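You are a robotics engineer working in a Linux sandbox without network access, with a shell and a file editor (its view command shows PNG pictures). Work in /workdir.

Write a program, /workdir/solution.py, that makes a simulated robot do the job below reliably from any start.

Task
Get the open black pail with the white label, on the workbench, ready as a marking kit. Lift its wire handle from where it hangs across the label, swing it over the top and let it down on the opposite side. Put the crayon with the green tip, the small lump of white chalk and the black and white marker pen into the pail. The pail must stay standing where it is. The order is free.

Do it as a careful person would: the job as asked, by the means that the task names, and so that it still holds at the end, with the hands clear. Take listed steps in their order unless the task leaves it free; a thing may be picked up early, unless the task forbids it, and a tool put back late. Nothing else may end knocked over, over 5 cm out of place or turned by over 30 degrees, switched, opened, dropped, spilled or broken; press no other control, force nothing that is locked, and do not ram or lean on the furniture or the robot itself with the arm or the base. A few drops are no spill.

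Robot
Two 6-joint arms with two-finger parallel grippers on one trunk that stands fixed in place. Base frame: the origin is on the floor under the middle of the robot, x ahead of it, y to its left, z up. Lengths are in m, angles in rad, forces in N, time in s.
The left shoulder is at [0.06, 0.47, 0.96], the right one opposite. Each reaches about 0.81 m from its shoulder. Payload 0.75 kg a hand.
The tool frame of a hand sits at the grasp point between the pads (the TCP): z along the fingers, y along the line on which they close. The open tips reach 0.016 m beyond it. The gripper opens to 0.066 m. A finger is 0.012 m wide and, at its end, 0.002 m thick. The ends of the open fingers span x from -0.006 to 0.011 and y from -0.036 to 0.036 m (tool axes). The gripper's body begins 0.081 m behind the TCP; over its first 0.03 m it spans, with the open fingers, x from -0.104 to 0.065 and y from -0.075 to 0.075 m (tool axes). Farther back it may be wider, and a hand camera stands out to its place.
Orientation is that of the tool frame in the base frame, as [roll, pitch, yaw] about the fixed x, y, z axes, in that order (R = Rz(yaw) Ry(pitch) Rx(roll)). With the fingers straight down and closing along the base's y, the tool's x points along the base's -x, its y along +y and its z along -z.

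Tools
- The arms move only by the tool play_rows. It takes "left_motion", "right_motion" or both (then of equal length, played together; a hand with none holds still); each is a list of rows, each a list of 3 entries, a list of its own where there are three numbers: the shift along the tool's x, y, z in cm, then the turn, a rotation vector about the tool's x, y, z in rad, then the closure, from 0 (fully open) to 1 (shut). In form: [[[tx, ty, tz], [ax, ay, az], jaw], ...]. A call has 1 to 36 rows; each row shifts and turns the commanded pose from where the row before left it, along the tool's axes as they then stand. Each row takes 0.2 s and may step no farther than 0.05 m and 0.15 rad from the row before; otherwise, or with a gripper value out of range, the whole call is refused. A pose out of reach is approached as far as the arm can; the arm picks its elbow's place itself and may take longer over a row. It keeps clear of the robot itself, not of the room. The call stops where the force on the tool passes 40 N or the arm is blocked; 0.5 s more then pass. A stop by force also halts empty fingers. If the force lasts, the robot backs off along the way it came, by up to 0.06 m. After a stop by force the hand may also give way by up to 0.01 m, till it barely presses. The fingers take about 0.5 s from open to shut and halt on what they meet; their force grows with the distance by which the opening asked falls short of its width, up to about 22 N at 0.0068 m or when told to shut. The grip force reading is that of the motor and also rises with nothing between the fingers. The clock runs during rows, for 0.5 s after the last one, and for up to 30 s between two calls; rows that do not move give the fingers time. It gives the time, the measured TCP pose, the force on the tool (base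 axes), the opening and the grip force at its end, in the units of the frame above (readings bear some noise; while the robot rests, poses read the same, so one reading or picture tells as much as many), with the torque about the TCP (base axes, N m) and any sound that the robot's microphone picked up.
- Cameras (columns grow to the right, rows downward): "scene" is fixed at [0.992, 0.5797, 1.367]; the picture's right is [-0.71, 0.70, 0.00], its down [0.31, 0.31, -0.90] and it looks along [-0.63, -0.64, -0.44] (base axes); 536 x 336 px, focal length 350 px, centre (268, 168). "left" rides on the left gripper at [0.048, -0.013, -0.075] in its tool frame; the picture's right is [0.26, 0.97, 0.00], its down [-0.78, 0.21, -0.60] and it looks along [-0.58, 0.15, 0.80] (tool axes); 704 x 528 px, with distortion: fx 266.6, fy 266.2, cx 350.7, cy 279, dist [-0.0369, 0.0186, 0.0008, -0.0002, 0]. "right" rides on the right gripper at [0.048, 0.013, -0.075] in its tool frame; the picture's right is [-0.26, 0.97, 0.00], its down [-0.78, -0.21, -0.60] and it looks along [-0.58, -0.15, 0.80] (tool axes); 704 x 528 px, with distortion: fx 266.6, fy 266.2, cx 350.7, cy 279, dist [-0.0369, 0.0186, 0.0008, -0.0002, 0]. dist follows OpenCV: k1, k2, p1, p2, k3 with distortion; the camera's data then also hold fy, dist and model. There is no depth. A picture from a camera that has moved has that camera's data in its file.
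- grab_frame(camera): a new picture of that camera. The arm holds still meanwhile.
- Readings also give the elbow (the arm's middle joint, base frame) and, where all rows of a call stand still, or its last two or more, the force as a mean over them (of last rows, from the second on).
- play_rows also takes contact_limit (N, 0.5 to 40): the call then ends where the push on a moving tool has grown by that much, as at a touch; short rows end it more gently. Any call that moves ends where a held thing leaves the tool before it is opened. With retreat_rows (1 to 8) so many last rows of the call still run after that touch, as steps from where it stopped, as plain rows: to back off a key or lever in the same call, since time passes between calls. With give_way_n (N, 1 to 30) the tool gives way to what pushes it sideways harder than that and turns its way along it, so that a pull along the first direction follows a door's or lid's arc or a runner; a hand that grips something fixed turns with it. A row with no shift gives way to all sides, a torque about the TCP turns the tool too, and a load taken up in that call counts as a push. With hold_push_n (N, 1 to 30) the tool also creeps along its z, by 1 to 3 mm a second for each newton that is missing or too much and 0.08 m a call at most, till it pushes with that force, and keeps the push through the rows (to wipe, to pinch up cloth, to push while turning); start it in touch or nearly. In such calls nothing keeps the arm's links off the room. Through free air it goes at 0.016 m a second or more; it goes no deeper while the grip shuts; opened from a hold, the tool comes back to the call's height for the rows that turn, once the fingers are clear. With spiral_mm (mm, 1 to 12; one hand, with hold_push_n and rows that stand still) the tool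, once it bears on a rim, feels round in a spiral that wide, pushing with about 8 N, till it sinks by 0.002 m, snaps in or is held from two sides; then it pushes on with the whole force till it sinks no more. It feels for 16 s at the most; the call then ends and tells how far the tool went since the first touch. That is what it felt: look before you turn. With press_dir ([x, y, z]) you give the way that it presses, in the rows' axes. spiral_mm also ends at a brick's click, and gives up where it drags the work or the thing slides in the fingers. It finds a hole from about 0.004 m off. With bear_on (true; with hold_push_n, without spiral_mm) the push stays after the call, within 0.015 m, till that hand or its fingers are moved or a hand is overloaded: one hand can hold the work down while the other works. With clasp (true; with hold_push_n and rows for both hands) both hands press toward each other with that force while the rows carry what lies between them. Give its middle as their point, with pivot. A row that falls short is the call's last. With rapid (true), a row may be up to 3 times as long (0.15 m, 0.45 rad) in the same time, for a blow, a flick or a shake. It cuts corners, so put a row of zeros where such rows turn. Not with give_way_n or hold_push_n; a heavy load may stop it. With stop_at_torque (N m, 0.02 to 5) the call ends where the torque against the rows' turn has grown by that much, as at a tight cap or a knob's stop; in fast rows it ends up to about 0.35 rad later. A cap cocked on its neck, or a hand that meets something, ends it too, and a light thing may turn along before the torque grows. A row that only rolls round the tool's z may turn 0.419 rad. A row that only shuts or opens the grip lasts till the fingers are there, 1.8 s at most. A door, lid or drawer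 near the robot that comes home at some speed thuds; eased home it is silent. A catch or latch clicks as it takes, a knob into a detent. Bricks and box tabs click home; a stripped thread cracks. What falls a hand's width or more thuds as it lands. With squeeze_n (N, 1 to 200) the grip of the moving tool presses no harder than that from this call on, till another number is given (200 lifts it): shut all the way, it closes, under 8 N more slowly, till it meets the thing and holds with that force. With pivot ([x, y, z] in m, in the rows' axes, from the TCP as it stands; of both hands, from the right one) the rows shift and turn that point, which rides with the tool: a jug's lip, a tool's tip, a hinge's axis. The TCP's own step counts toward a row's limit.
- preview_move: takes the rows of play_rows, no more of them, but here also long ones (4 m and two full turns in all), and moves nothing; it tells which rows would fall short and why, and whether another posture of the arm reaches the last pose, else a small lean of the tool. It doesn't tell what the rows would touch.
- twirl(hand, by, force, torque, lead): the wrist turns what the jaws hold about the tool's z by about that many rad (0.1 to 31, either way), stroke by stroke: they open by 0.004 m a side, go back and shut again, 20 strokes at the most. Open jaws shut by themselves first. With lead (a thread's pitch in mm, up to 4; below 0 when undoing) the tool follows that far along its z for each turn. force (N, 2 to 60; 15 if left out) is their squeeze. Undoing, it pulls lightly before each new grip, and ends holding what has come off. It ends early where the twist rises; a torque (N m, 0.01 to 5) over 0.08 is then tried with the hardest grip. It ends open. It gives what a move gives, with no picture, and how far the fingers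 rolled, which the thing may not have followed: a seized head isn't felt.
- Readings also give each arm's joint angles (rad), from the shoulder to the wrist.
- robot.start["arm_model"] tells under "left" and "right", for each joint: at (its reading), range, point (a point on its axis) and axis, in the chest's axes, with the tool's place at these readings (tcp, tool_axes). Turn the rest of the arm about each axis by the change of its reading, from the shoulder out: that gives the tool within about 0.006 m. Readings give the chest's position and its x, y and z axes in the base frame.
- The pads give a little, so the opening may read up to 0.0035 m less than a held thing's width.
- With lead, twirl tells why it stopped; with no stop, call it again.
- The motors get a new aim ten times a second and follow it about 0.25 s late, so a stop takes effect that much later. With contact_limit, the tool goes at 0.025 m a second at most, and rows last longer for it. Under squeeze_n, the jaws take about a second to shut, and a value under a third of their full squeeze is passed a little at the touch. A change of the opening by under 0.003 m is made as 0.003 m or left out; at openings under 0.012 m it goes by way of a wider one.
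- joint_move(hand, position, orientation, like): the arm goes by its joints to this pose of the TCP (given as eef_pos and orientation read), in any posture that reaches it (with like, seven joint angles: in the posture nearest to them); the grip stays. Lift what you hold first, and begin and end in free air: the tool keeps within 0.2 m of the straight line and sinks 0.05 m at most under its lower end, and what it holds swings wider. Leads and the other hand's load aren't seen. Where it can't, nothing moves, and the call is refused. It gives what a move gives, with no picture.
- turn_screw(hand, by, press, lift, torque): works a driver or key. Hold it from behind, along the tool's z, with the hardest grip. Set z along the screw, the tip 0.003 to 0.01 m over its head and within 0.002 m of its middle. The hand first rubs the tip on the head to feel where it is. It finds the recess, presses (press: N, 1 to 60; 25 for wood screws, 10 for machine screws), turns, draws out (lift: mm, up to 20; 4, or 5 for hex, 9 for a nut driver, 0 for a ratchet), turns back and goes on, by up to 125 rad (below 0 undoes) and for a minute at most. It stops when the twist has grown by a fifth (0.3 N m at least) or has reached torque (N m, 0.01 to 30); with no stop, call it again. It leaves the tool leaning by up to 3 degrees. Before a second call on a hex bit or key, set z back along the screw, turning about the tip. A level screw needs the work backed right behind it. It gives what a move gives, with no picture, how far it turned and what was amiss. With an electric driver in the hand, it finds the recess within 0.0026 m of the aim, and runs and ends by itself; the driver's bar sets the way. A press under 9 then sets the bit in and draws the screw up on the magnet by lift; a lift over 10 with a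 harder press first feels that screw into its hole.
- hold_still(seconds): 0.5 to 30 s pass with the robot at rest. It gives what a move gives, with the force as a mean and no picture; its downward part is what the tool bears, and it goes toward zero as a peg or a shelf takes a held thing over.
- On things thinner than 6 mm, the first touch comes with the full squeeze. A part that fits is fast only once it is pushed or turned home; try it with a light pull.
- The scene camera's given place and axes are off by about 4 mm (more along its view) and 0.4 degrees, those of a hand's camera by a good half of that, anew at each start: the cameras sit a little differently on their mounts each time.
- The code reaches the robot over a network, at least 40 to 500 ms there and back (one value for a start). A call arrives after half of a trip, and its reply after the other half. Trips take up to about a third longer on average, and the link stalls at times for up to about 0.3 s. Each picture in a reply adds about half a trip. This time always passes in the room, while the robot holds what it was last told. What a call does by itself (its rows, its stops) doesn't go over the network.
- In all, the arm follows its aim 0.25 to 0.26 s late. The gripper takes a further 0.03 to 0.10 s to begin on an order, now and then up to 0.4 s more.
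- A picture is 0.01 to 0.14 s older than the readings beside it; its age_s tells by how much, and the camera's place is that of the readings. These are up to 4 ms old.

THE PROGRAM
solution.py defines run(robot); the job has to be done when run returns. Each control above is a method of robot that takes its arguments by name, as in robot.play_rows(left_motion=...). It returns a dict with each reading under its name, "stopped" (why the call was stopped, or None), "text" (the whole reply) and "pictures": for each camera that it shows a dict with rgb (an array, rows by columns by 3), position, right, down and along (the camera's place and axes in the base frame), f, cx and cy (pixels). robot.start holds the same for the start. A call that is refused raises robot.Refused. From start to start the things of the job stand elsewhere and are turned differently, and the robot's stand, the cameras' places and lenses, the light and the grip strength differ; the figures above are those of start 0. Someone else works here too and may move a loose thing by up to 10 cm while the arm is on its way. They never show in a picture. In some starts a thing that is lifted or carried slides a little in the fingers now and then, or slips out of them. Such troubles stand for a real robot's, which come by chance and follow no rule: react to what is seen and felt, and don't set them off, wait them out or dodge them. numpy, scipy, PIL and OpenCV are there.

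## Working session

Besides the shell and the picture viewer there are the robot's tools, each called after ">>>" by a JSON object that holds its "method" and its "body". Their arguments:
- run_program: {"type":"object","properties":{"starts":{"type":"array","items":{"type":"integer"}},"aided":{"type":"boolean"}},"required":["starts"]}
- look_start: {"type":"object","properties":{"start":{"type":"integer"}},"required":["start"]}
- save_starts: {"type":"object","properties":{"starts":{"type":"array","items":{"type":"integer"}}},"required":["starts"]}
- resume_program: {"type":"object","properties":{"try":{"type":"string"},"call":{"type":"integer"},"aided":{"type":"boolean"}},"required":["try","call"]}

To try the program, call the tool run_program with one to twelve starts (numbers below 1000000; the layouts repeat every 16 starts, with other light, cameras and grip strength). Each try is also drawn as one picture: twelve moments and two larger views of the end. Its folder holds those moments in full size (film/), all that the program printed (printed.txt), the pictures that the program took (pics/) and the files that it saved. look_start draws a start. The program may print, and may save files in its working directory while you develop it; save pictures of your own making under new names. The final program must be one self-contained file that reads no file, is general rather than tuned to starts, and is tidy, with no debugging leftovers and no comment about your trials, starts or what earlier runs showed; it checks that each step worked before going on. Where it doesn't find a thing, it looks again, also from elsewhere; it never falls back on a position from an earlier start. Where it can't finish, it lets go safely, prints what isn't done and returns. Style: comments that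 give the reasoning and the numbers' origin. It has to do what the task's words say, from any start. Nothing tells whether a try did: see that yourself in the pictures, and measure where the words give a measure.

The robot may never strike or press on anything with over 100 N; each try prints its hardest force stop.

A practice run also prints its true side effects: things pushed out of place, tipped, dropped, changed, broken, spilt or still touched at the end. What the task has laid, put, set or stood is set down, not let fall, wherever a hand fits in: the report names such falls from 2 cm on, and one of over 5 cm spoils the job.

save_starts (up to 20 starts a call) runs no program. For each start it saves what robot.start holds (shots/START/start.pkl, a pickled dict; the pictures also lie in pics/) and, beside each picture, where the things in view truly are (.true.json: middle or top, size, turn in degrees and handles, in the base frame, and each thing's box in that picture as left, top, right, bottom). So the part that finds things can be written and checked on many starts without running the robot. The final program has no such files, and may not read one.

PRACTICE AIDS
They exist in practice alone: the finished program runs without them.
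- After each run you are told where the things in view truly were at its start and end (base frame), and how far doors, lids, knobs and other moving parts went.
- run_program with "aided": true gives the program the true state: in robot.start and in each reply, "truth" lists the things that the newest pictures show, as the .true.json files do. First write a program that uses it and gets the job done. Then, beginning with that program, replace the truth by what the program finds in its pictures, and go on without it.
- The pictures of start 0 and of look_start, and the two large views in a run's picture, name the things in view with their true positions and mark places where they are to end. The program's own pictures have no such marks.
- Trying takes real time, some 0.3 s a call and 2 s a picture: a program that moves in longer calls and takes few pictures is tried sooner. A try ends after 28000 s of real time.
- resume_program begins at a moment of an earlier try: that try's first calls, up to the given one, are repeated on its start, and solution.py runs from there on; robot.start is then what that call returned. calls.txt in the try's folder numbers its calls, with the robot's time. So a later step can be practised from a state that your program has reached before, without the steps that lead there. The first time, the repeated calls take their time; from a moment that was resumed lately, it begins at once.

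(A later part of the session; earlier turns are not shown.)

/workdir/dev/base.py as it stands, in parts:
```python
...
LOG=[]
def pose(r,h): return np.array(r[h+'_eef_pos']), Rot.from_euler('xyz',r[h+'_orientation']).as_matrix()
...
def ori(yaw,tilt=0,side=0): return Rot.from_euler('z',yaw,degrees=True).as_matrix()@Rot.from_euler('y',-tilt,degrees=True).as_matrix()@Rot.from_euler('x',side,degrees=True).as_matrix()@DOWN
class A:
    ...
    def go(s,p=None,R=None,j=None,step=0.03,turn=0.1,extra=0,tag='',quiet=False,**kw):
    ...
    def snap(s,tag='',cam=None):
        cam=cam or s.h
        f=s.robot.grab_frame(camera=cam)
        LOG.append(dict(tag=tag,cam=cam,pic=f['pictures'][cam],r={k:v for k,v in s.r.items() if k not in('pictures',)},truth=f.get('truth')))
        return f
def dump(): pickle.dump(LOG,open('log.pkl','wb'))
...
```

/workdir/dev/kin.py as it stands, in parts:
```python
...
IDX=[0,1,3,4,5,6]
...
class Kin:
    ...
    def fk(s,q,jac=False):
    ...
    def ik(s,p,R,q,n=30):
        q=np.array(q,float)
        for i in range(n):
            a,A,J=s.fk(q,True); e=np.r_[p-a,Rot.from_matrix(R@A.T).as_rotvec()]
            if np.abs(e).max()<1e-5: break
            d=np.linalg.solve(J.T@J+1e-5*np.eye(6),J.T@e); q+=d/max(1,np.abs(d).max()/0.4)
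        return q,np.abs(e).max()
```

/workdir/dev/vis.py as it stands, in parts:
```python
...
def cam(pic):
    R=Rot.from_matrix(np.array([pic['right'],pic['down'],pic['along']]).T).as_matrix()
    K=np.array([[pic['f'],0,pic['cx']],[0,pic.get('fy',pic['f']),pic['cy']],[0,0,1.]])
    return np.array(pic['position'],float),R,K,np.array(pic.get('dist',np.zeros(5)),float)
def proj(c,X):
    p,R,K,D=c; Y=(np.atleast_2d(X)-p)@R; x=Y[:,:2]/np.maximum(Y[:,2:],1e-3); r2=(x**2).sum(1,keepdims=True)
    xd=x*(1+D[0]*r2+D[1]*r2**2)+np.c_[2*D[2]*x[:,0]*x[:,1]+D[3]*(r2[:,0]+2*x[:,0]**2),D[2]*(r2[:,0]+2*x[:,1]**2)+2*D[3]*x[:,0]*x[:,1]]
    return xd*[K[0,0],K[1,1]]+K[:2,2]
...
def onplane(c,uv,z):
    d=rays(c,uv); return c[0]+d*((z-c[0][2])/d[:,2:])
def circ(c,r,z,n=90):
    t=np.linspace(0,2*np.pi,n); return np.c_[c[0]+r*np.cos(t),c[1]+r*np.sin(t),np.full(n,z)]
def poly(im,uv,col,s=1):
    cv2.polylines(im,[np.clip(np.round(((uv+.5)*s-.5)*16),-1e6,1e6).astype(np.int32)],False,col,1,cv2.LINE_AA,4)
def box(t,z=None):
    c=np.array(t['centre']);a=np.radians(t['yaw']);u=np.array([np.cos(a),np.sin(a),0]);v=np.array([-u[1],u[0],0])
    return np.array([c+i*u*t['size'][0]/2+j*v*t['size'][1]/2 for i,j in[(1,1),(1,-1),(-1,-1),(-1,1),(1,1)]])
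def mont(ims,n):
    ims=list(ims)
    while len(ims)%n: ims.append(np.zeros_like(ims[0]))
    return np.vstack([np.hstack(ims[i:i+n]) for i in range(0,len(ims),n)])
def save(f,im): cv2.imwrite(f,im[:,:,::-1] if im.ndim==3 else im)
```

View /workdir/m.png

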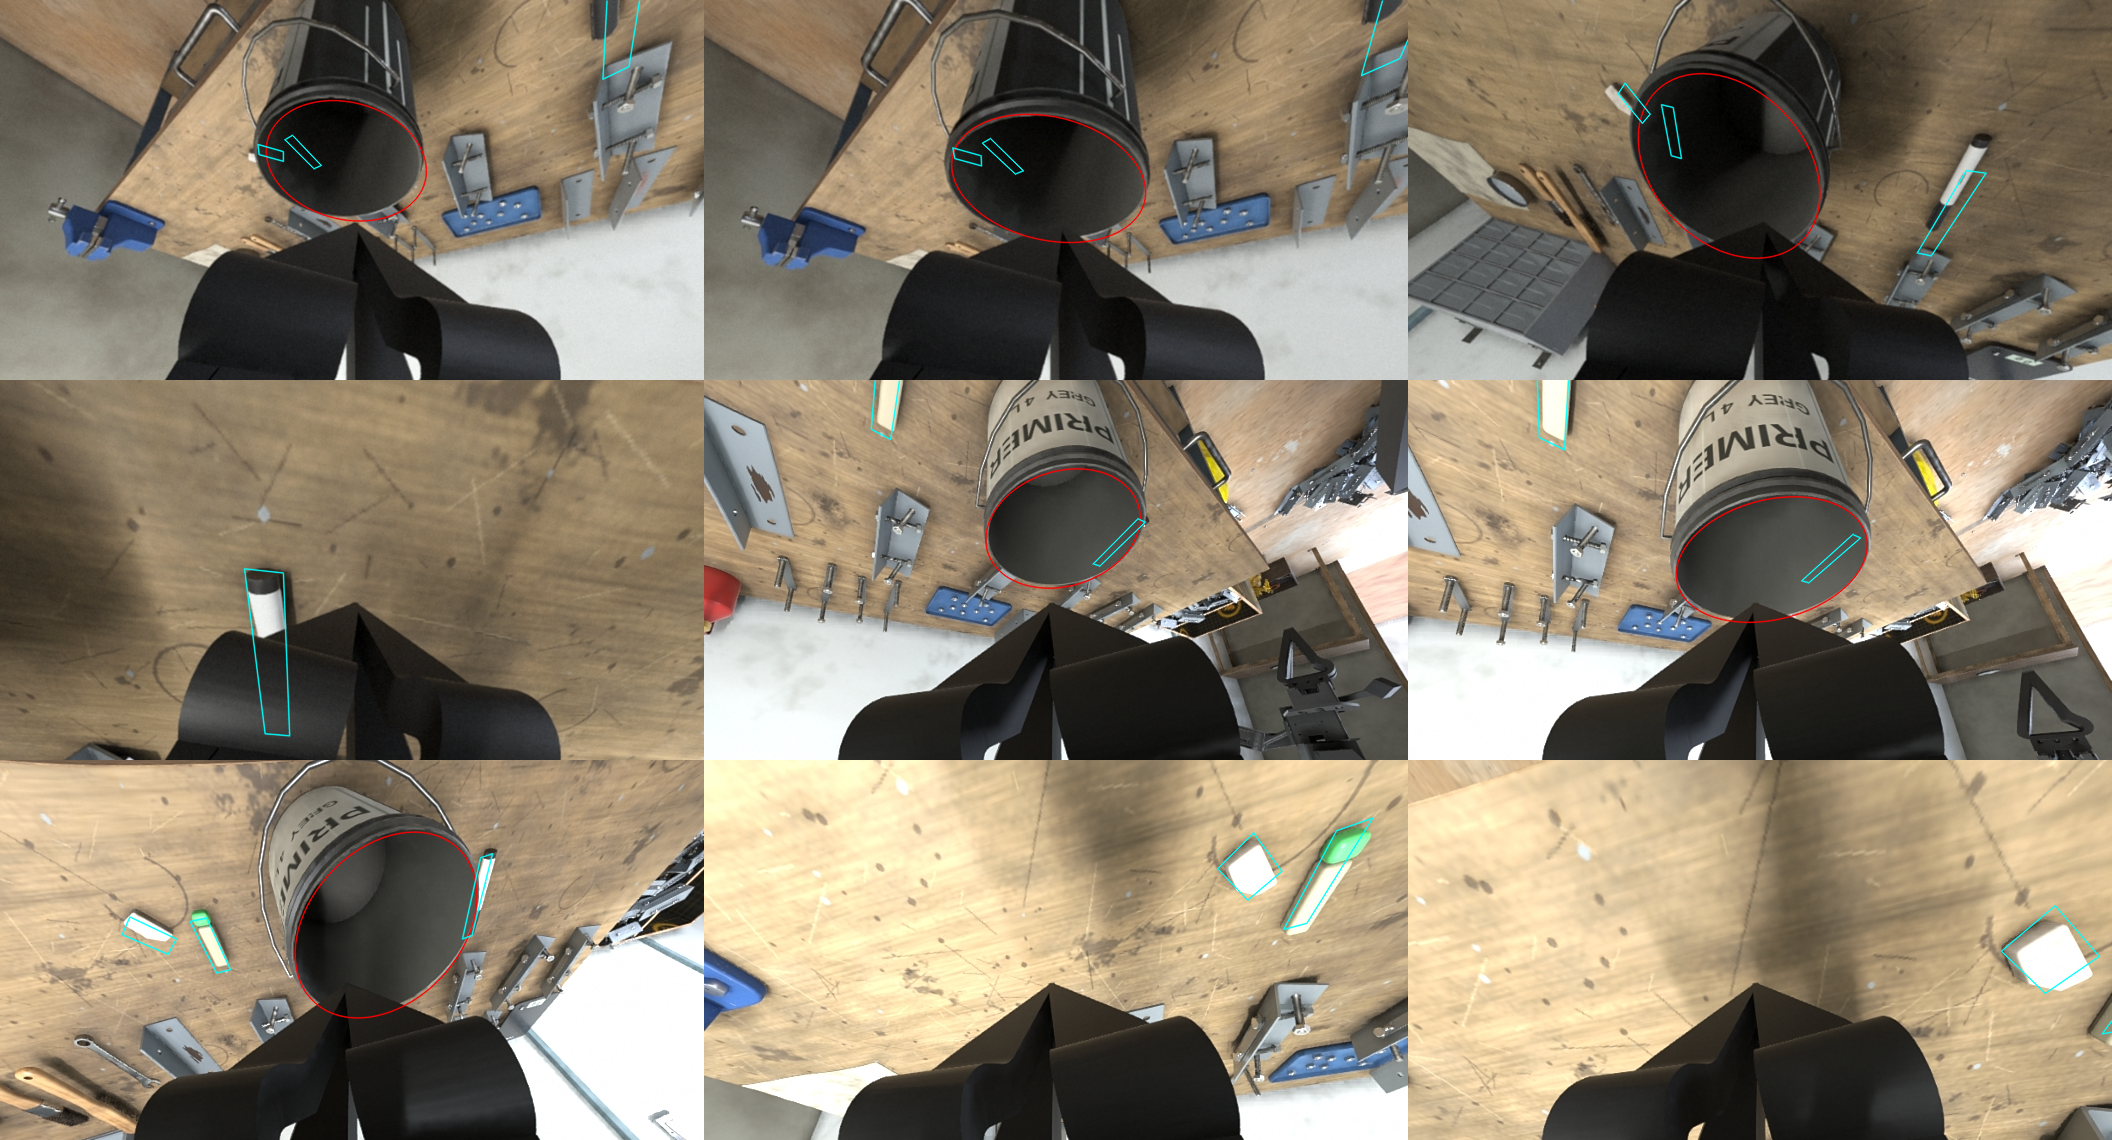

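```bash
cd /workdir; cat > dev/ba.py <<'EOF'
import sys; sys.path.insert(0,'/workdir/dev')
from vis import *
from kin import *
from base import pose
from scipy.optimize import least_squares
from scipy.sparse import lil_matrix
np.set_printoptions(suppress=True,linewidth=200,precision=1)
X0,X1,Y0,Y1=0.25,0.95,-0.6,0.7
def ortho(c,rgb,res=0.001,z=0.8):
    xs=np.arange(X0,X1,res);ys=np.arange(Y0,Y1,res)
    G=np.stack(np.meshgrid(xs,ys,indexing='ij'),-1).reshape(-1,2); P=np.c_[G,np.full(len(G),z)]
    Y=(P-c[0])@c[1]; uv=proj(c,P); ok=(Y[:,2]>0.02)&(np.hypot(Y[:,0],Y[:,1])<1.7*Y[:,2]); uv[~ok]=-10
    uv=uv.reshape(len(xs),len(ys),2).astype(np.float32)
    return cv2.remap(rgb,uv[...,0],uv[...,1],cv2.INTER_LINEAR),uv
def feats(c,rgb,T,res=0.001):
    o,uv=ortho(c,rgb,res)
    f=o.astype(np.float32)+1; wood=((f[...,0]>f[...,2]*1.12)&(f.sum(2)>90)).astype(np.uint8)
    wood=cv2.morphologyEx(wood,cv2.MORPH_CLOSE,np.ones((7,7),np.uint8)); wood=cv2.erode(wood,np.ones((9,9),np.uint8))
    g=np.log(f[...,1]+5); g=cv2.GaussianBlur(g,(0,0),1)-cv2.GaussianBlur(g,(0,0),8); g=np.clip(128+g*500,0,255).astype(np.uint8)
    k,d=cv2.SIFT_create(3000,contrastThreshold=0.02).detectAndCompute(g,wood)
    P=np.array([[X0+q.pt[1]*res,Y0+q.pt[0]*res,0.8] for q in k]).reshape(-1,3)
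    return P,proj(c,P),d
def adj(e,x):
    c=cam(e['pic']); p,_=pose(e['r'],e['cam']); Q=Rot.from_rotvec(x[3:]).as_matrix()
    return (p+x[:3]+Q@(c[0]-p),Q@c[1],c[2],c[3])
def anchors(e,T):
    c=cam(e['pic']); rgb=e['pic']['rgb'].astype(np.float32)+1; out=[]
    t=T['marking crayon']; a=np.radians(t['yaw']); 
    g=((rgb[...,1]>1.25*rgb[...,0])&(rgb[...,1]>1.25*rgb[...,2])&(rgb[...,1]>70)).astype(np.uint8)
    return out
def run(E,anch=()):
    F=[feats(cam(e['pic']),e['pic']['rgb'],None) for e in E]; M=[]
    bf=cv2.BFMatcher()
    for i in range(len(E)):
        for j in range(i):
            if len(F[i][0])<10 or len(F[j][0])<10: continue
            mask=(np.linalg.norm(F[i][0][:,None]-F[j][0][None],axis=2)<0.09).astype(np.uint8)
            m=[a[0] for a in bf.knnMatch(F[i][2],F[j][2],2,mask) if len(a)==2 and a[0].distance<0.8*a[1].distance]
            if len(m)<12: continue
            a=np.array([q.queryIdx for q in m]);b=np.array([q.trainIdx for q in m])
            H,inl=cv2.findHomography(F[i][0][a,:2],F[j][0][b,:2],cv2.RANSAC,0.0012)
            if H is None or inl.sum()<14: continue
            inl=np.flatnonzero(inl.ravel()); inl=np.random.permutation(inl)[:60]
            M.append((i,j,F[i][1][a[inl]],F[j][1][b[inl]]))
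    n=len(E)
    def res(x):
        x=x.reshape(n,6); C=[adj(e,v) for e,v in zip(E,x)]; r=[]
        for i,j,a,b in M:
            r.append((proj(C[j],onplane(C[i],a,.8))-b).ravel()/1.0); r.append((proj(C[i],onplane(C[j],b,.8))-a).ravel()/1.0)
        for i,uv,P in anch: r.append((proj(C[i],P)-uv).ravel()*2)
        r.append((x/[.02,.02,.02,.2,.2,.2]).ravel())
        return np.concatenate(r)
    s=least_squares(res,np.zeros(n*6),loss='soft_l1',x_scale=np.tile([.01]*3+[.05]*3,n),max_nfev=25)
    cnt=np.zeros(n,int)
    for i,j,a,b in M: cnt[i]+=len(a);cnt[j]+=len(a)
    return s.x.reshape(n,6),cnt,np.median(np.abs(s.fun))
if __name__=='__main__':
    L=pickle.load(open(sys.argv[1]+'/log.pkl','rb')); E=[e for e in L if e.get('cam') in('left','right')]
    x,cnt,r=run(E); print('res',r)
    k={h:Kin(L[0]['start'],h) for h in('left','right')}
    for e,v,c in zip(E,x,cnt):
        q=np.array(e['r'][e['cam']+'_joint angles'])[IDX]; p,R,J=k[e['cam']].fk(q,True)
        print(e['cam'][0],c,'dp',v[:3]*1000,'dr',np.degrees(v[3:]),'tool',np.degrees(R.T@v[3:]),'dq',np.degrees(np.linalg.solve(J,v)),'q',np.degrees(q).round())
    pickle.dump(x,open(sys.argv[1]+'/ba.pkl','wb'))
    acc=0;w=0
    for e,v in zip(E,x):
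        o,_=ortho(adj(e,v),e['pic']['rgb']); f=o.astype(np.float32); m=((f[...,0]>f[...,2]*1.0)&(f.sum(2)>120))[...,None]; acc=acc+f*m; w=w+m
    o=(acc/np.maximum(w,1)).astype(np.uint8)
    for t in L[0]['start']['truth']:
        if 'size' in t: b=box(t); poly(o,np.c_[(b[:,1]-Y0)*1000,(b[:,0]-X0)*1000],(255,0,0))
    save('m.png',o)
EOF
time python3 dev/ba.py runs/005_start11;  python3 dev/ba.py runs/005_start2
```

```text
res 0.1706100577529952
l 564 dp [ 2.1  0.9 -0.3] dr [-0.2 -0.4  1.3] tool [-0.9 -0.4 -0.9] dq [ 0.1 -0.1  0.3 -1.  -0.6  1.5] q [49. -0. 79. -0. 66.  0.]
l 502 dp [2.  0.4 0.5] dr [-0.2 -0.4  1. ] tool [-0.7 -0.4 -0.8] dq [ 0.1 -0.   0.1 -0.9 -0.5  1.4] q [49.  5. 86.  0. 54.  0.]
l 607 dp [ 1.   2.3 -1. ] dr [ 0.2 -0.4  1.1] tool [-0.6 -0.6 -0.8] dq [ 0.1 -0.4  0.7 -0.9 -0.4  1.2] q [49. 16. 65.  0. 74. 40.]
l 335 dp [  1.9  -1.7 -15.6] dr [-0.8 -1.9  1. ] tool [-2.2 -0.6 -0.5] dq [ 0.6 -1.5  5.8 -1.6 -6.1  1.4] q [ 49.  16.  64.   0.  75. -40.]
l 626 dp [1.7 2.9 0. ] dr [ 0.2 -0.6  0.9] tool [-0.7 -0.6 -0.7] dq [-0.1 -0.   0.2 -1.1 -0.4  1.3] q [ 28. -11. 109. -16.  56.  34.]
l 528 dp [ 1.7  2.4 -0.1] dr [ 0.4 -0.6  0.9] tool [-0.7 -0.6 -0.7] dq [ 0.   0.   0.2 -1.3 -0.4  1.6] q [ 23.   2. 111. -10.  49.  29.]
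l 271 dp [ 0.8  2.9 -1.1] dr [ 1.  -0.5  0.7] tool [-1.  -0.5 -0.7] dq [ 0.1 -0.1  0.3 -1.3 -0.5  1.4] q [19. 22. 97.  1. 61. 18.]
l 244 dp [-3.2  2.7 -1.9] dr [0.9 0.1 0.6] tool [-0.4 -0.8 -0.6] dq [ 0.2 -0.2  0.8 -0.9 -0.2  1.3] q [19. 22. 97.  1. 61. 88.]
l 116 dp [ 2.3 -0.8 -2.1] dr [ 0.5 -0.8  0.7] tool [-0.9  0.2 -0.7] dq [ 0.3  0.2  0.  -0.8 -0.9  1.4] q [ 19.  22.  96.   1.  61. -51.]
l 253 dp [ 1.7  2.2 -1.4] dr [ 0.5 -0.4  0.7] tool [-0.7 -0.4 -0.5] dq [ 0.   0.2  0.  -1.1 -0.4  1.2] q [17. 27. 90. -5. 49. 20.]
r 518 dp [ 0.1  1.1 -0.8] dr [-2.2 -2.9  1.9] tool [ 1.9 -0.2 -3.6] dq [ 1.2 -0.   0.3 -2.8 -0.5 -1.5] q [49. -1. 79. -0. 66.  0.]
r 419 dp [-0.8  0.9 -0.6] dr [-2.2 -3.   2.4] tool [ 1.6 -0.3 -4.1] dq [ 1.  -0.1  0.4 -2.7 -0.6 -1.7] q [49.  5. 86.  0. 54. -0.]
r 660 dp [ 0.4 -0.  -2.2] dr [-2.1 -2.8  2.4] tool [ 1.5 -1.6 -3.6] dq [ 1.  -0.2  0.8 -2.7 -0.9 -2. ] q [49. 15. 65. -0. 74. 40.]
r 340 dp [-0.3  2.8  0.1] dr [-1.9 -2.3  2.1] tool [ 1.4  1.1 -3.2] dq [ 1.1  0.4 -0.6 -2.4  0.1 -1.6] q [ 49.  16.  65.   0.  75. -40.]
r 778 dp [ 0.3 -2.3  0.3] dr [-3.1 -1.4  2.9] tool [ 1.4 -1.4 -4. ] dq [ 0.8 -0.4  0.8 -2.8 -0.6 -1.7] q [ 28. -10. 109. -16.  56.  33.]
r 667 dp [-0.9 -3.  -0.3] dr [-2.7 -1.4  3.5] tool [ 1.4 -1.3 -4.2] dq [ 0.6 -0.6  1.1 -2.8 -0.9 -1.8] q [ 23.   2. 111. -10.  49.  29.]
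r 243 dp [-2.2 -4.1 -2.4] dr [-2.  -1.3  3.9] tool [ 2.  -1.3 -3.9] dq [ 0.6 -0.7  1.6 -2.6 -1.5 -2. ] q [19. 22. 97.  1. 61. 19.]
r 218 dp [-2.3 -1.5 -3.2] dr [-1.8 -0.8  3.6] tool [ 1.4  1.4 -3.6] dq [ 0.8 -0.3  1.1 -2.2 -1.1 -1.8] q [ 19.  23.  96.   1.  61. -51.]
r 220 dp [-4.9 -5.5 -3.1] dr [-2.  -1.   3.9] tool [-0.2 -2.2 -3.9] dq [ 0.5 -0.9  2.2 -2.5 -1.5 -2.2] q [19. 23. 96.  1. 61. 88.]
r 387 dp [-1.5 -2.7 -1.6] dr [-2.5 -1.   3.6] tool [ 1.5 -1.  -4.1] dq [ 0.5 -0.4  1.3 -2.6 -1.2 -1.9] q [18. 28. 89. -5. 50. 21.]
res 0.17407686145688217
l 351 dp [-1.1  0.  -0.8] dr [ 3.6 -4.7 -2.5] tool [-3.5 -0.6  5.3] dq [ 2.2 -0.5  1.  -5.3 -1.1 -1.2] q [46. -4. 86. -0. 65.  0.]
l 277 dp [-2.1 -0.4 -1.7] dr [ 3.7 -4.8 -3.2] tool [-3.  -0.7  6.1] dq [ 2.  -0.6  1.2 -5.3 -1.4 -1.2] q [46. -1. 93.  0. 52.  0.]
l 380 dp [ 0.3 -2.1  1.5] dr [ 3.5 -4.2 -2.6] tool [-2.7 -2.7  4.7] dq [ 2.1  0.1 -0.4 -4.9 -0.1 -1.3] q [46.  9. 74.  0. 72. 40.]
l 101 dp [-13.7 -11.8 -29.7] dr [ 6.5 -8.5 -3.3] tool [-7.1  4.3  7.6] dq [  6.6  -1.9   8.6 -11.6  -8.    2. ] q [ 46.   9.  74.   0.  72. -40.]
l 645 dp [-0.6 -2.6  5.5] dr [ 4.7 -2.7 -3.9] tool [-2.3 -2.7  5.7] dq [ 2.6 -0.6  0.4 -5.3 -0.1 -0.5] q [ 28. -10. 109. -16.  56.  34.]
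l 478 dp [-0.4 -2.2  4.4] dr [ 4.3 -2.3 -4.9] tool [-2.3 -2.2  6.1] dq [ 2.1 -0.6  0.4 -5.  -0.3 -0.9] q [ 23.   2. 111. -10.  48.  29.]
l 360 dp [0.5 0.9 2.8] dr [ 3.5 -1.9 -5.2] tool [-3.5 -1.8  5.3] dq [ 1.7 -0.6  0.4 -4.5 -0.4 -1.4] q [19. 22. 97.  1. 61. 18.]
l 175 dp [ 1.9 -0.9  3.1] dr [ 3.4 -1.9 -5.1] tool [ 0.5 -3.8  5.2] dq [ 1.8 -0.3 -0.2 -4.3 -0.2 -1.3] q [19. 22. 96.  1. 61. 88.]
l 146 dp [1.9 3.2 3.5] dr [ 3.5 -1.6 -5.3] tool [-2.6  2.8  5.3] dq [ 1.3 -0.4 -0.2 -4.4  0.3 -1.9] q [ 19.  23.  96.   1.  61. -52.]
l 320 dp [-0.8 -2.2  3.7] dr [ 4.1 -1.7 -5.1] tool [-2.8 -1.7  5.9] dq [ 1.7 -0.6  0.6 -4.7 -0.4 -1.3] q [17. 27. 89. -5. 50. 20.]
r 599 dp [0.5 0.5 3. ] dr [-0.8 -1.6  0.4] tool [ 1.1 -0.4 -1.3] dq [ 0.6  0.  -0.5 -1.6  0.  -0.2] q [51.  7. 70.  0. 68.  0.]
r 554 dp [0.  0.6 2.4] dr [-0.7 -1.6  0.7] tool [ 1.  -0.5 -1.6] dq [ 0.5 -0.1 -0.1 -1.6 -0.2 -0.3] q [51. 12. 77.  0. 56.  0.]
r 760 dp [0.  2.  2.7] dr [-0.9 -1.6  0.4] tool [ 1.  -1.2 -1.1] dq [ 0.8  0.4 -1.1 -1.9  0.5 -0.1] q [52. 25. 51. -0. 79. 40.]
r 254 dp [1.6 0.  3.7] dr [-0.5 -1.4  0.5] tool [ 1.1  0.3 -1. ] dq [ 0.3  0.1 -0.7 -1.2  0.2 -0.5] q [ 52.  25.  49.   0.  80. -40.]
r 603 dp [1.  2.5 3.4] dr [-1.6 -1.2  1. ] tool [ 0.9 -1.2 -1.6] dq [ 1.2  0.  -0.3 -2.2  0.1  0.6] q [ 28. -11. 110. -16.  56.  34.]
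r 557 dp [1.1 2.5 3.1] dr [-1.5 -1.1  1.4] tool [ 1.  -1.1 -1.8] dq [ 1.  -0.1 -0.3 -2.2  0.1  0.5] q [ 23.   2. 111. -10.  49.  29.]
r 393 dp [1.6 1.9 3. ] dr [-1.5 -0.8  1.5] tool [ 1.5 -0.8 -1.5] dq [ 1.  -0.1 -0.5 -1.9  0.3  0.4] q [19. 22. 97.  1. 61. 19.]
r 228 dp [2.6 0.2 3.5] dr [-1.  -0.8  1.6] tool [ 1.1  0.7 -1.6] dq [ 0.5 -0.1 -0.6 -1.4  0.3 -0.4] q [ 19.  22.  97.   1.  61. -51.]
r 259 dp [2.3 3.3 2.9] dr [-1.7 -0.4  1.5] tool [ 0.2 -1.7 -1.5] dq [ 1.1  0.3 -1.2 -2.   1.   0.5] q [19. 22. 96.  1. 61. 88.]
r 454 dp [1.  3.  3.3] dr [-1.5 -0.8  1.5] tool [ 1.1 -0.8 -1.8] dq [ 0.9 -0.2 -0.3 -2.   0.1  0.3] q [18. 27. 90. -5. 49. 21.]
real	0m43.676s
user	0m51.472s
sys	0m1.899s
```

View /workdir/m.png

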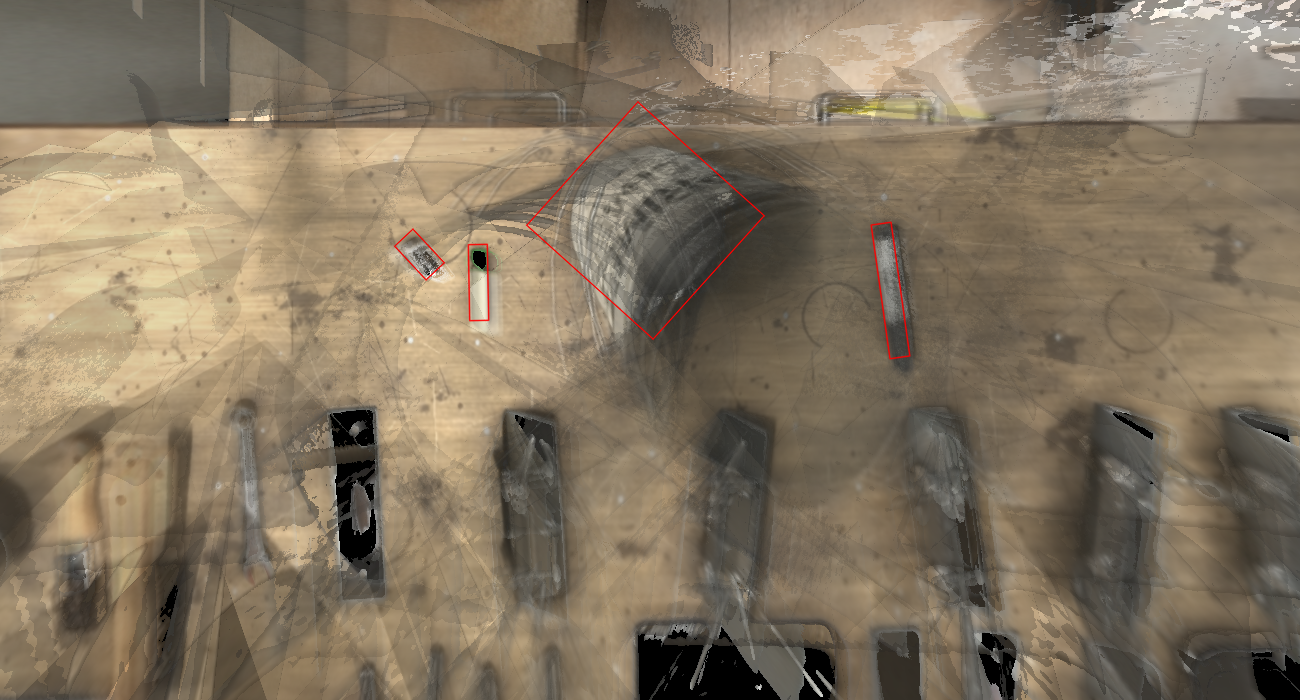

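```bash
cd /workdir
cat > dev/t1.py <<'EOF'
import sys; sys.path.insert(0,'/workdir/dev')
from ba import *
ims=[]
for run_,ii in (('runs/005_start2',[0,11,12]),('runs/005_start11',[1,2,12])):
    L=pickle.load(open(run_+'/log.pkl','rb')); T={t['name']:t for t in L[0]['start']['truth']}; E=[e for e in L if e.get('cam') in('left','right')]; x=pickle.load(open(run_+'/ba.pkl','rb'))
    for i in ii:
        e=E[i]; c=adj(e,x[i]); P=np.array(T['primer pail']['centre'])
        S=2.4; im=cv2.resize(e['pic']['rgb'],None,fx=S,fy=S,interpolation=cv2.INTER_CUBIC); im=(255*(im/255.)**0.7).astype(np.uint8)
        poly(im,proj(c,circ(P,.081,.978)),(255,0,0),S); poly(im,proj(c,circ(P,.072,.8)),(255,0,0),S)
        a=np.array(T['wire handle of the pail']['axis']);a/=np.linalg.norm(a); d=np.array([-a[1],a[0],0]); pv=np.array(T['wire handle of the pail']['pivot'])
        el=np.radians(-25.6); u=d*np.cos(el)+np.array([0,0,np.sin(el)]); t=np.linspace(0,np.pi,30)[:,None]
        poly(im,proj(c,pv+a*np.cos(t)*0.085+u*np.sin(t)*0.12),(0,255,0),S)
        u0=int(proj(c,P+[0,0,.06])[0,0]*S); ims.append(im[:620,u0-340:u0+340])
save('m.png',mont(ims,3))
EOF
python3 dev/t1.py
```

```text
(no output)
```

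View /workdir/m.png

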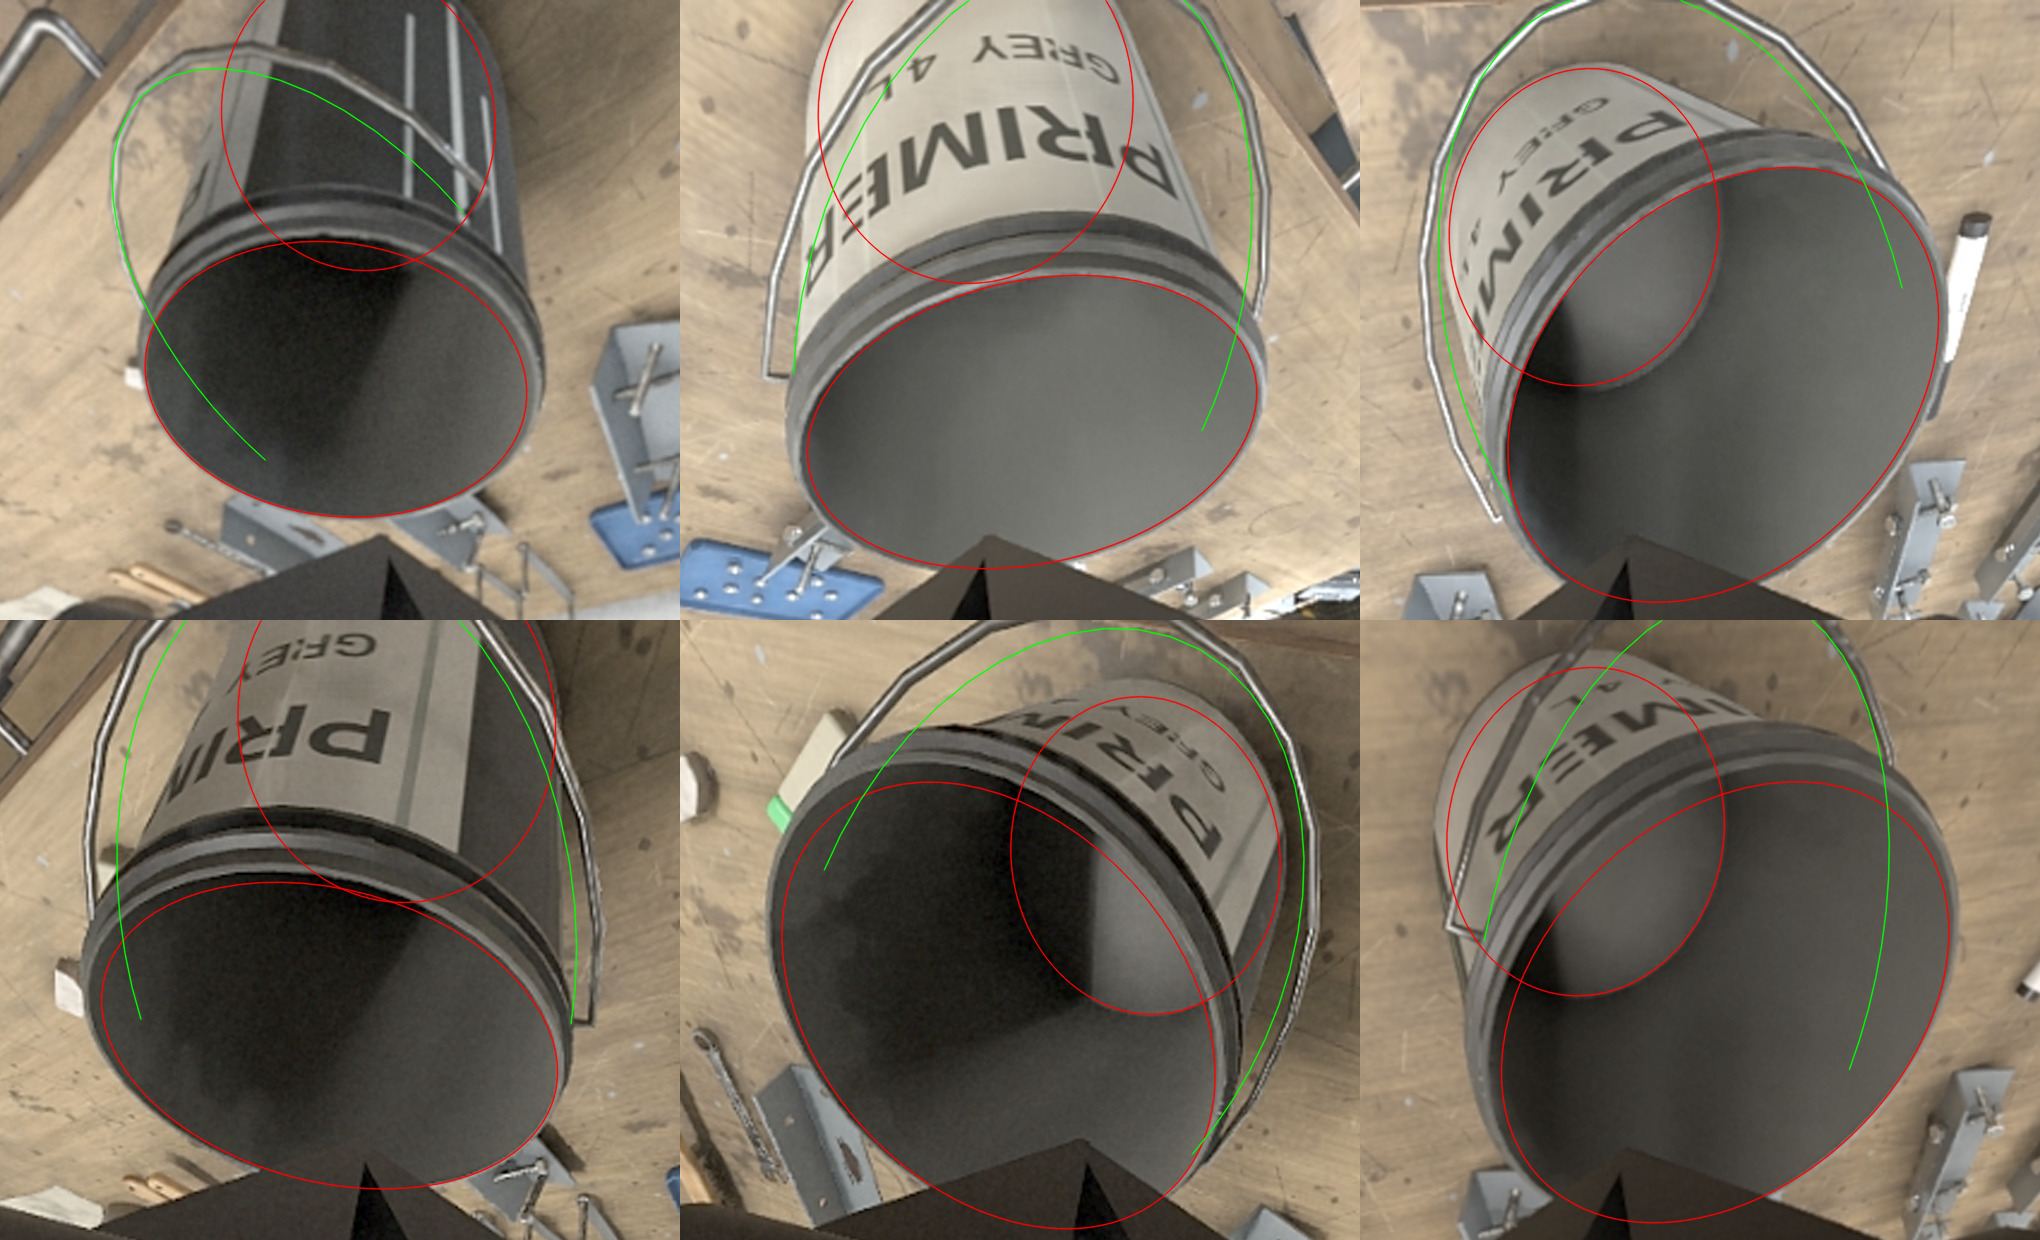

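```bash
cd /workdir; cat > dev/t1.py <<'EOF'
import sys; sys.path.insert(0,'/workdir/dev')
from ba import *
ims=[];W=[]
for run_,ii in (('runs/005_start2',[0,2,10,12]),('runs/005_start11',[0,2,10,12])):
    L=pickle.load(open(run_+'/log.pkl','rb')); T={t['name']:t for t in L[0]['start']['truth']}; E=[e for e in L if e.get('cam') in('left','right')]; x=pickle.load(open(run_+'/ba.pkl','rb'))
    for i in ii:
        e=E[i]; c=adj(e,x[i]); P=np.array(T['primer pail']['centre'])
        a=np.array(T['wire handle of the pail']['axis']);a/=np.linalg.norm(a); d=np.array([-a[1],a[0],0]); pv=np.array(T['wire handle of the pail']['pivot'])
        el=np.radians(-25.6); u=d*np.cos(el)+np.array([0,0,np.sin(el)])
        s,t=np.meshgrid(np.arange(-.115,.115,.0005),np.arange(-.015,.145,.0005))
        uv=proj(c,(pv+s[...,None]*a+t[...,None]*u).reshape(-1,3)).reshape(*s.shape,2).astype(np.float32)
        im=cv2.remap(e['pic']['rgb'],uv[...,0],uv[...,1],cv2.INTER_CUBIC)
        th=np.linspace(0,np.pi,13)
        for p in np.c_[(0.093*np.cos(th)+.115)*2000,(0.125*np.sin(th)+.015)*2000]: cv2.circle(im,tuple(np.round(p).astype(int)),2,(255,0,0),-1)
        ims.append(im)
        ph,z=np.meshgrid(np.radians(np.arange(-180,180,360/460)),np.arange(.98,.8,-.001)); r=0.074+(z-.8)/.178*.008
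        Q=np.r_[P[:2],0]+(r*np.cos(ph))[...,None]*d+(r*np.sin(ph))[...,None]*np.cross([0,0,1],d)+z[...,None]*[0,0,1]
        uv=proj(c,Q.reshape(-1,3)).reshape(*ph.shape,2).astype(np.float32); w=cv2.remap(e['pic']['rgb'],uv[...,0],uv[...,1],cv2.INTER_CUBIC)
        n=Q-P; n[...,2]=0; w[((c[0]-Q)*n).sum(2)<0]=(0,0,80); w[:5,::23]=(255,0,0); w[:,230]=(0,255,0)
        ims[-1]=np.vstack([im,w])
save('m.png',mont(ims,4))
EOF
python3 dev/t1.py
```

```text
(no output)
```

View /workdir/m.png

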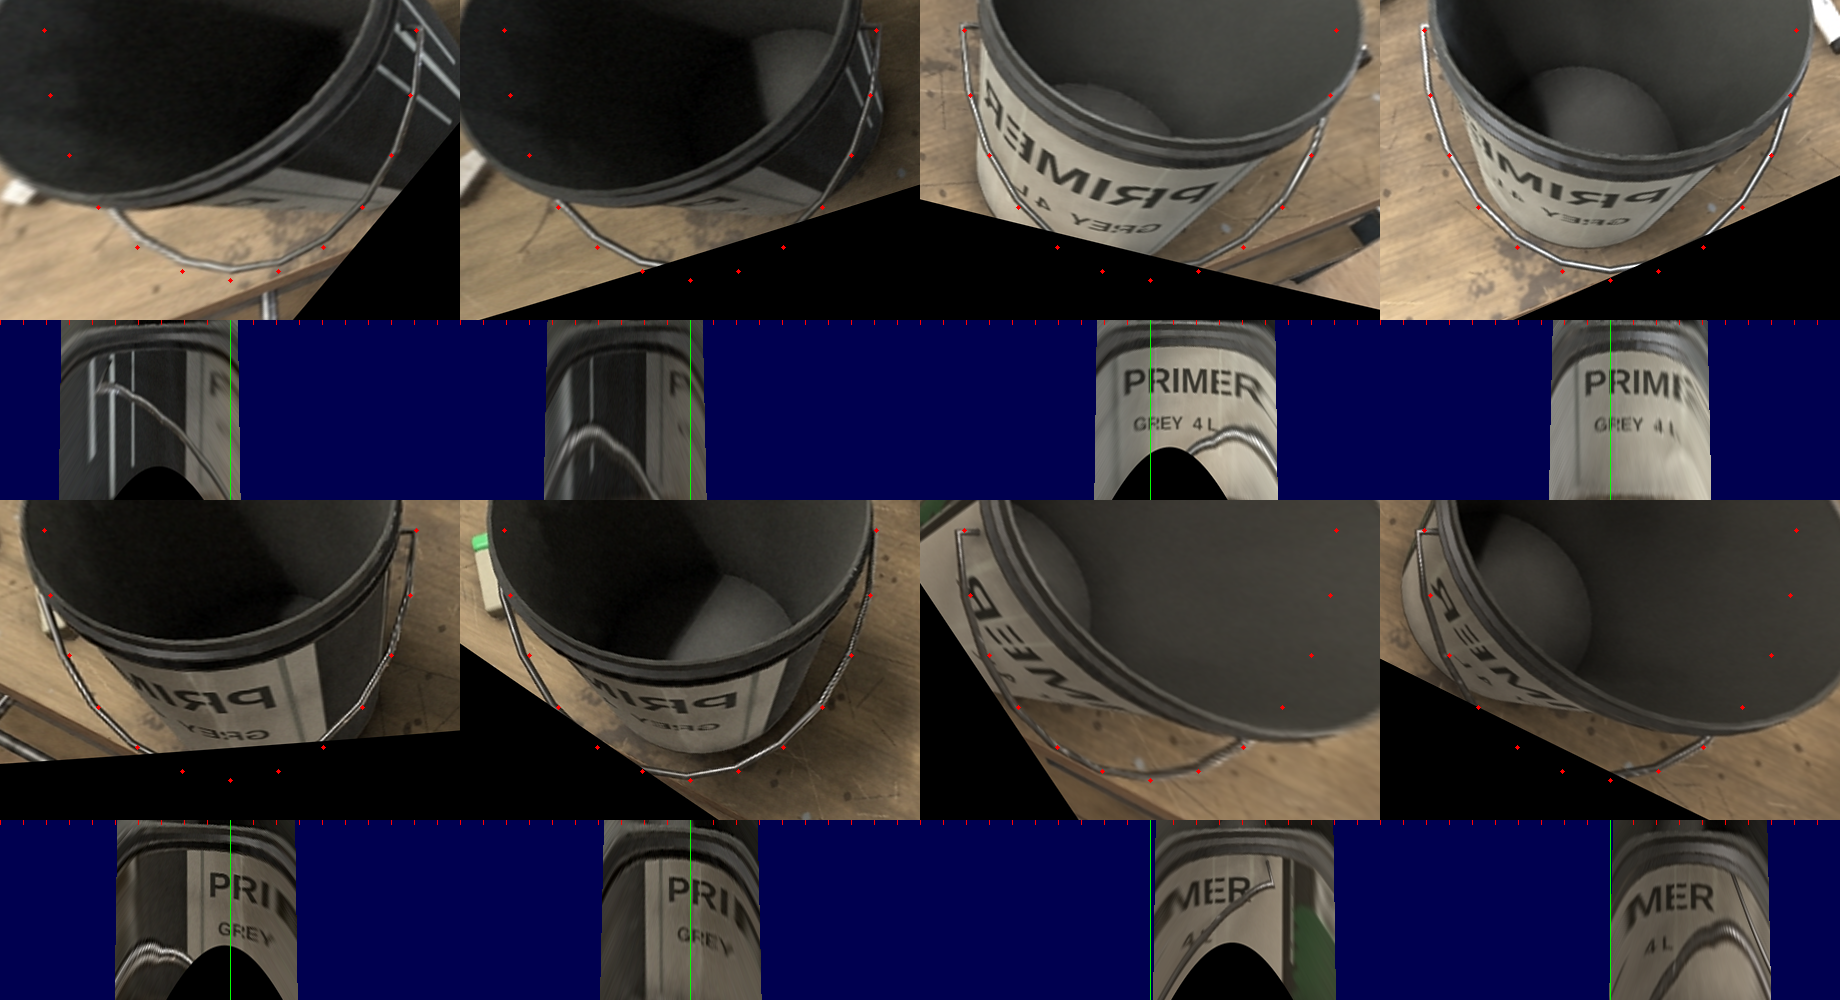

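```bash
cd /workdir
cat dev/base.py dev/kin.py > solution.py; cat >> solution.py <<'EOF'
def run(robot):
    LOG.append(dict(tag='start',start=robot.start))
    rng=np.random.default_rng(1)
    sc=robot.start['pictures']['scene']
    for h,sg in (('left',1),('right',-1)):
        a=A(robot,h); k=Kin(robot.start,h); q=k.at.copy()
        if h=='left' and sc['position'][1]>0.5:
            p=np.array([0.66,0.47,1.10]); v=p+[0,0,.06]-sc['position']; v/=np.linalg.norm(v)
            z=np.array([0,0,-1.]); z-=v*(z@v); z/=np.linalg.norm(z)
            p=np.array([0.64,0.36,1.08])
            for x in (v,np.cross(z,v)):
                R=np.array([x,np.cross(z,x),z]).T
                for j in (0,1):
                    a.go(p,R,j,extra=3,quiet=True); a.snap('sil','scene')
        a.go([0.35,0.33*sg,1.1],ori(0),1,quiet=True)
        for n in range(45):
            if n%3==0:
                while 1:
                    az=rng.uniform(-25,15)*sg; D=rng.uniform(.38,.72); z=rng.uniform(1.03,1.12) if D>.55 else rng.uniform(.9,1.1); t=rng.uniform(0,45)
                    p=np.array([.06+D*np.cos(np.radians(az)),.47*sg+D*np.sin(np.radians(az)),z]); R=ori(az,t,rng.uniform(-25,25))@Rot.from_euler('z',rng.uniform(-50,50),degrees=True).as_matrix()
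                    qq,e=k.ik(p,R,[.3,.3,1.4,0,1,0])
                    if e<1e-4 and qq[2]>0.5 and qq[4]>0.3: break
            else:
                p=a.p+rng.normal(0,.012,3); R=a.R@Rot.from_rotvec(rng.normal(0,.04,3)).as_matrix()
            q0=k.ik(a.p,a.R,q)[0]; pm=a.p+(p-a.p)*.9; Rm=a.R@Rot.from_rotvec(Rot.from_matrix(a.R.T@R).as_rotvec()*.9).as_matrix()
            r=a.go(p,R,quiet=True); qm=np.array(r[h+'_joint angles'])[IDX]; q,e=k.ik(p,R,qm); q9=k.ik(pm,Rm,qm)[0]
            LOG.append(dict(tag='mv',h=h,q0=q0,q9=q9,q=q,qm=qm,e=e,F=r[h+'_ft_force'],stop=r['stopped']))
            if r['stopped']: print(r['stopped'])
        a.go([0.35,0.4*sg,1.1],ori(0),1,quiet=True)
    dump()
EOF
```

```text
(no output)
```

>>> {"method": "run_program", "body": {"starts": [0,5], "aided": true}}

```text
start 0: the program ran to its end; ended at 149 s after 102 calls; force stops 0; side effects: none; picture: runs/006_start0/film.png
truly, at the start (base frame, m): wire handle of the pail middle [0.494, 0.018, 0.919], turned to -0.0 degrees (shut 0.0, open 170.0); marking crayon middle [0.663, -0.221, 0.808], turned 81.0 degrees; primer pail middle [0.522, 0.074, 0.889], turned 90.0 degrees; lump of chalk middle [0.461, -0.313, 0.807], turned -55.0 degrees; marker pen middle [0.478, 0.253, 0.809], turned 131.0 degrees
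truly, at the end (base frame, m): wire handle of the pail middle [0.494, 0.018, 0.919], turned to -0.0 degrees (shut 0.0, open 170.0); marking crayon middle [0.663, -0.221, 0.808], turned 81.0 degrees; primer pail middle [0.522, 0.074, 0.889], turned 90.0 degrees; lump of chalk middle [0.461, -0.313, 0.807], turned -55.0 degrees; marker pen middle [0.478, 0.253, 0.809], turned 131.0 degrees; vice jaw middle [0.435, -0.7, 0.87], slid to -0.0 (shut 0.0, open 0.08); vice screw bar middle [0.36, -0.7, 0.846], turned to -0.0 degrees (shut 0.0, open 200.0)
truly, parts that move: wire handle of the pail turns from 0 (shut) to 170 (open) degrees: -0 at the start, -0 to -0 on the way, -0 at the end; left bench drawer slides from 0 (shut) to 330 (open) mm: 0 at the start, 0 to 0 on the way, 0 at the end; vice jaw slides from 0 (shut) to 80 (open) mm: -0 at the start, -0 to -0 on the way, -0 at the end; vice screw bar turns from 0 (shut) to 200 (open) degrees: -0 at the start, -0 to -0 on the way, -0 at the end; right bench drawer slides from 0 (shut) to 330 (open) mm: 0 at the start, 0 to 0 on the way, 0 at the end; top left small parts cabinet drawer slides from 0 (shut) to 125 (open) mm: 0 at the start, 0 to 0 on the way, 0 at the end

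start 5: the program ran to its end; ended at 161 s after 94 calls; force stops 0; side effects: none; picture: runs/006_start5/film.png
truly, at the start (base frame, m): wire handle of the pail middle [0.388, 0.021, 0.919], turned to -0.0 degrees (shut 0.0, open 170.0); marking crayon middle [0.524, -0.307, 0.808], turned 162.0 degrees; primer pail middle [0.416, -0.035, 0.889], turned -36.0 degrees; lump of chalk middle [0.386, -0.301, 0.807], turned 169.0 degrees; marker pen middle [0.472, 0.318, 0.809], turned 92.0 degrees
truly, at the end (base frame, m): wire handle of the pail middle [0.388, 0.021, 0.919], turned to -0.0 degrees (shut 0.0, open 170.0); marking crayon middle [0.524, -0.307, 0.808], turned 162.0 degrees; primer pail middle [0.416, -0.035, 0.889], turned -36.0 degrees; lump of chalk middle [0.386, -0.301, 0.807], turned 169.0 degrees; marker pen middle [0.472, 0.318, 0.809], turned 92.0 degrees; M8 nut middle [0.626, 0.267, 0.857], turned 8.0 degrees; M8 nut middle [0.626, 0.576, 0.857], turned 9.0 degrees; vice jaw middle [0.335, -0.75, 0.87], slid to -0.0 (shut 0.0, open 0.08); short strap of the bolted bracket middle [0.688, 0.441, 0.826], turned -7.0 degrees; vice screw bar middle [0.26, -0.75, 0.846], turned to -0.0 degrees (shut 0.0, open 200.0); left bench drawer middle [0.483, 0.33, 0.686], slid to 0.0 (shut 0.0, open 0.33); 13 mm spanner middle [0.68, -0.4, 0.804], turned 4.0 degrees; M8 nut middle [0.626, -0.137, 0.857], turned 4.0 degrees; bolted bracket middle [0.697, 0.444, 0.832], turned -7.0 degrees; long strap of the bolted bracket middle [0.695, 0.448, 0.832], turned -7.0 degrees
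truly, parts that move: wire handle of the pail turns from 0 (shut) to 170 (open) degrees: -0 at the start, -0 to -0 on the way, -0 at the end; left bench drawer slides from 0 (shut) to 330 (open) mm: 0 at the start, 0 to 0 on the way, 0 at the end; right bench drawer slides from 0 (shut) to 330 (open) mm: 0 at the start, 0 to 0 on the way, 0 at the end; top left small parts cabinet drawer slides from 0 (shut) to 125 (open) mm: 0 at the start, 0 to 0 on the way, 0 at the end; second left small parts cabinet drawer slides from 0 (shut) to 125 (open) mm: 0 at the start, 0 to 0 on the way, 0 at the end; vice jaw slides from 0 (shut) to 80 (open) mm: -0 at the start, -0 to -0 on the way, -0 at the end; vice screw bar turns from 0 (shut) to 200 (open) degrees: -0 at the start, -0 to -0 on the way, -0 at the end; third left small parts cabinet drawer slides from 0 (shut) to 125 (open) mm: 0 at the start, 0 to 0 on the way, 0 at the end
```

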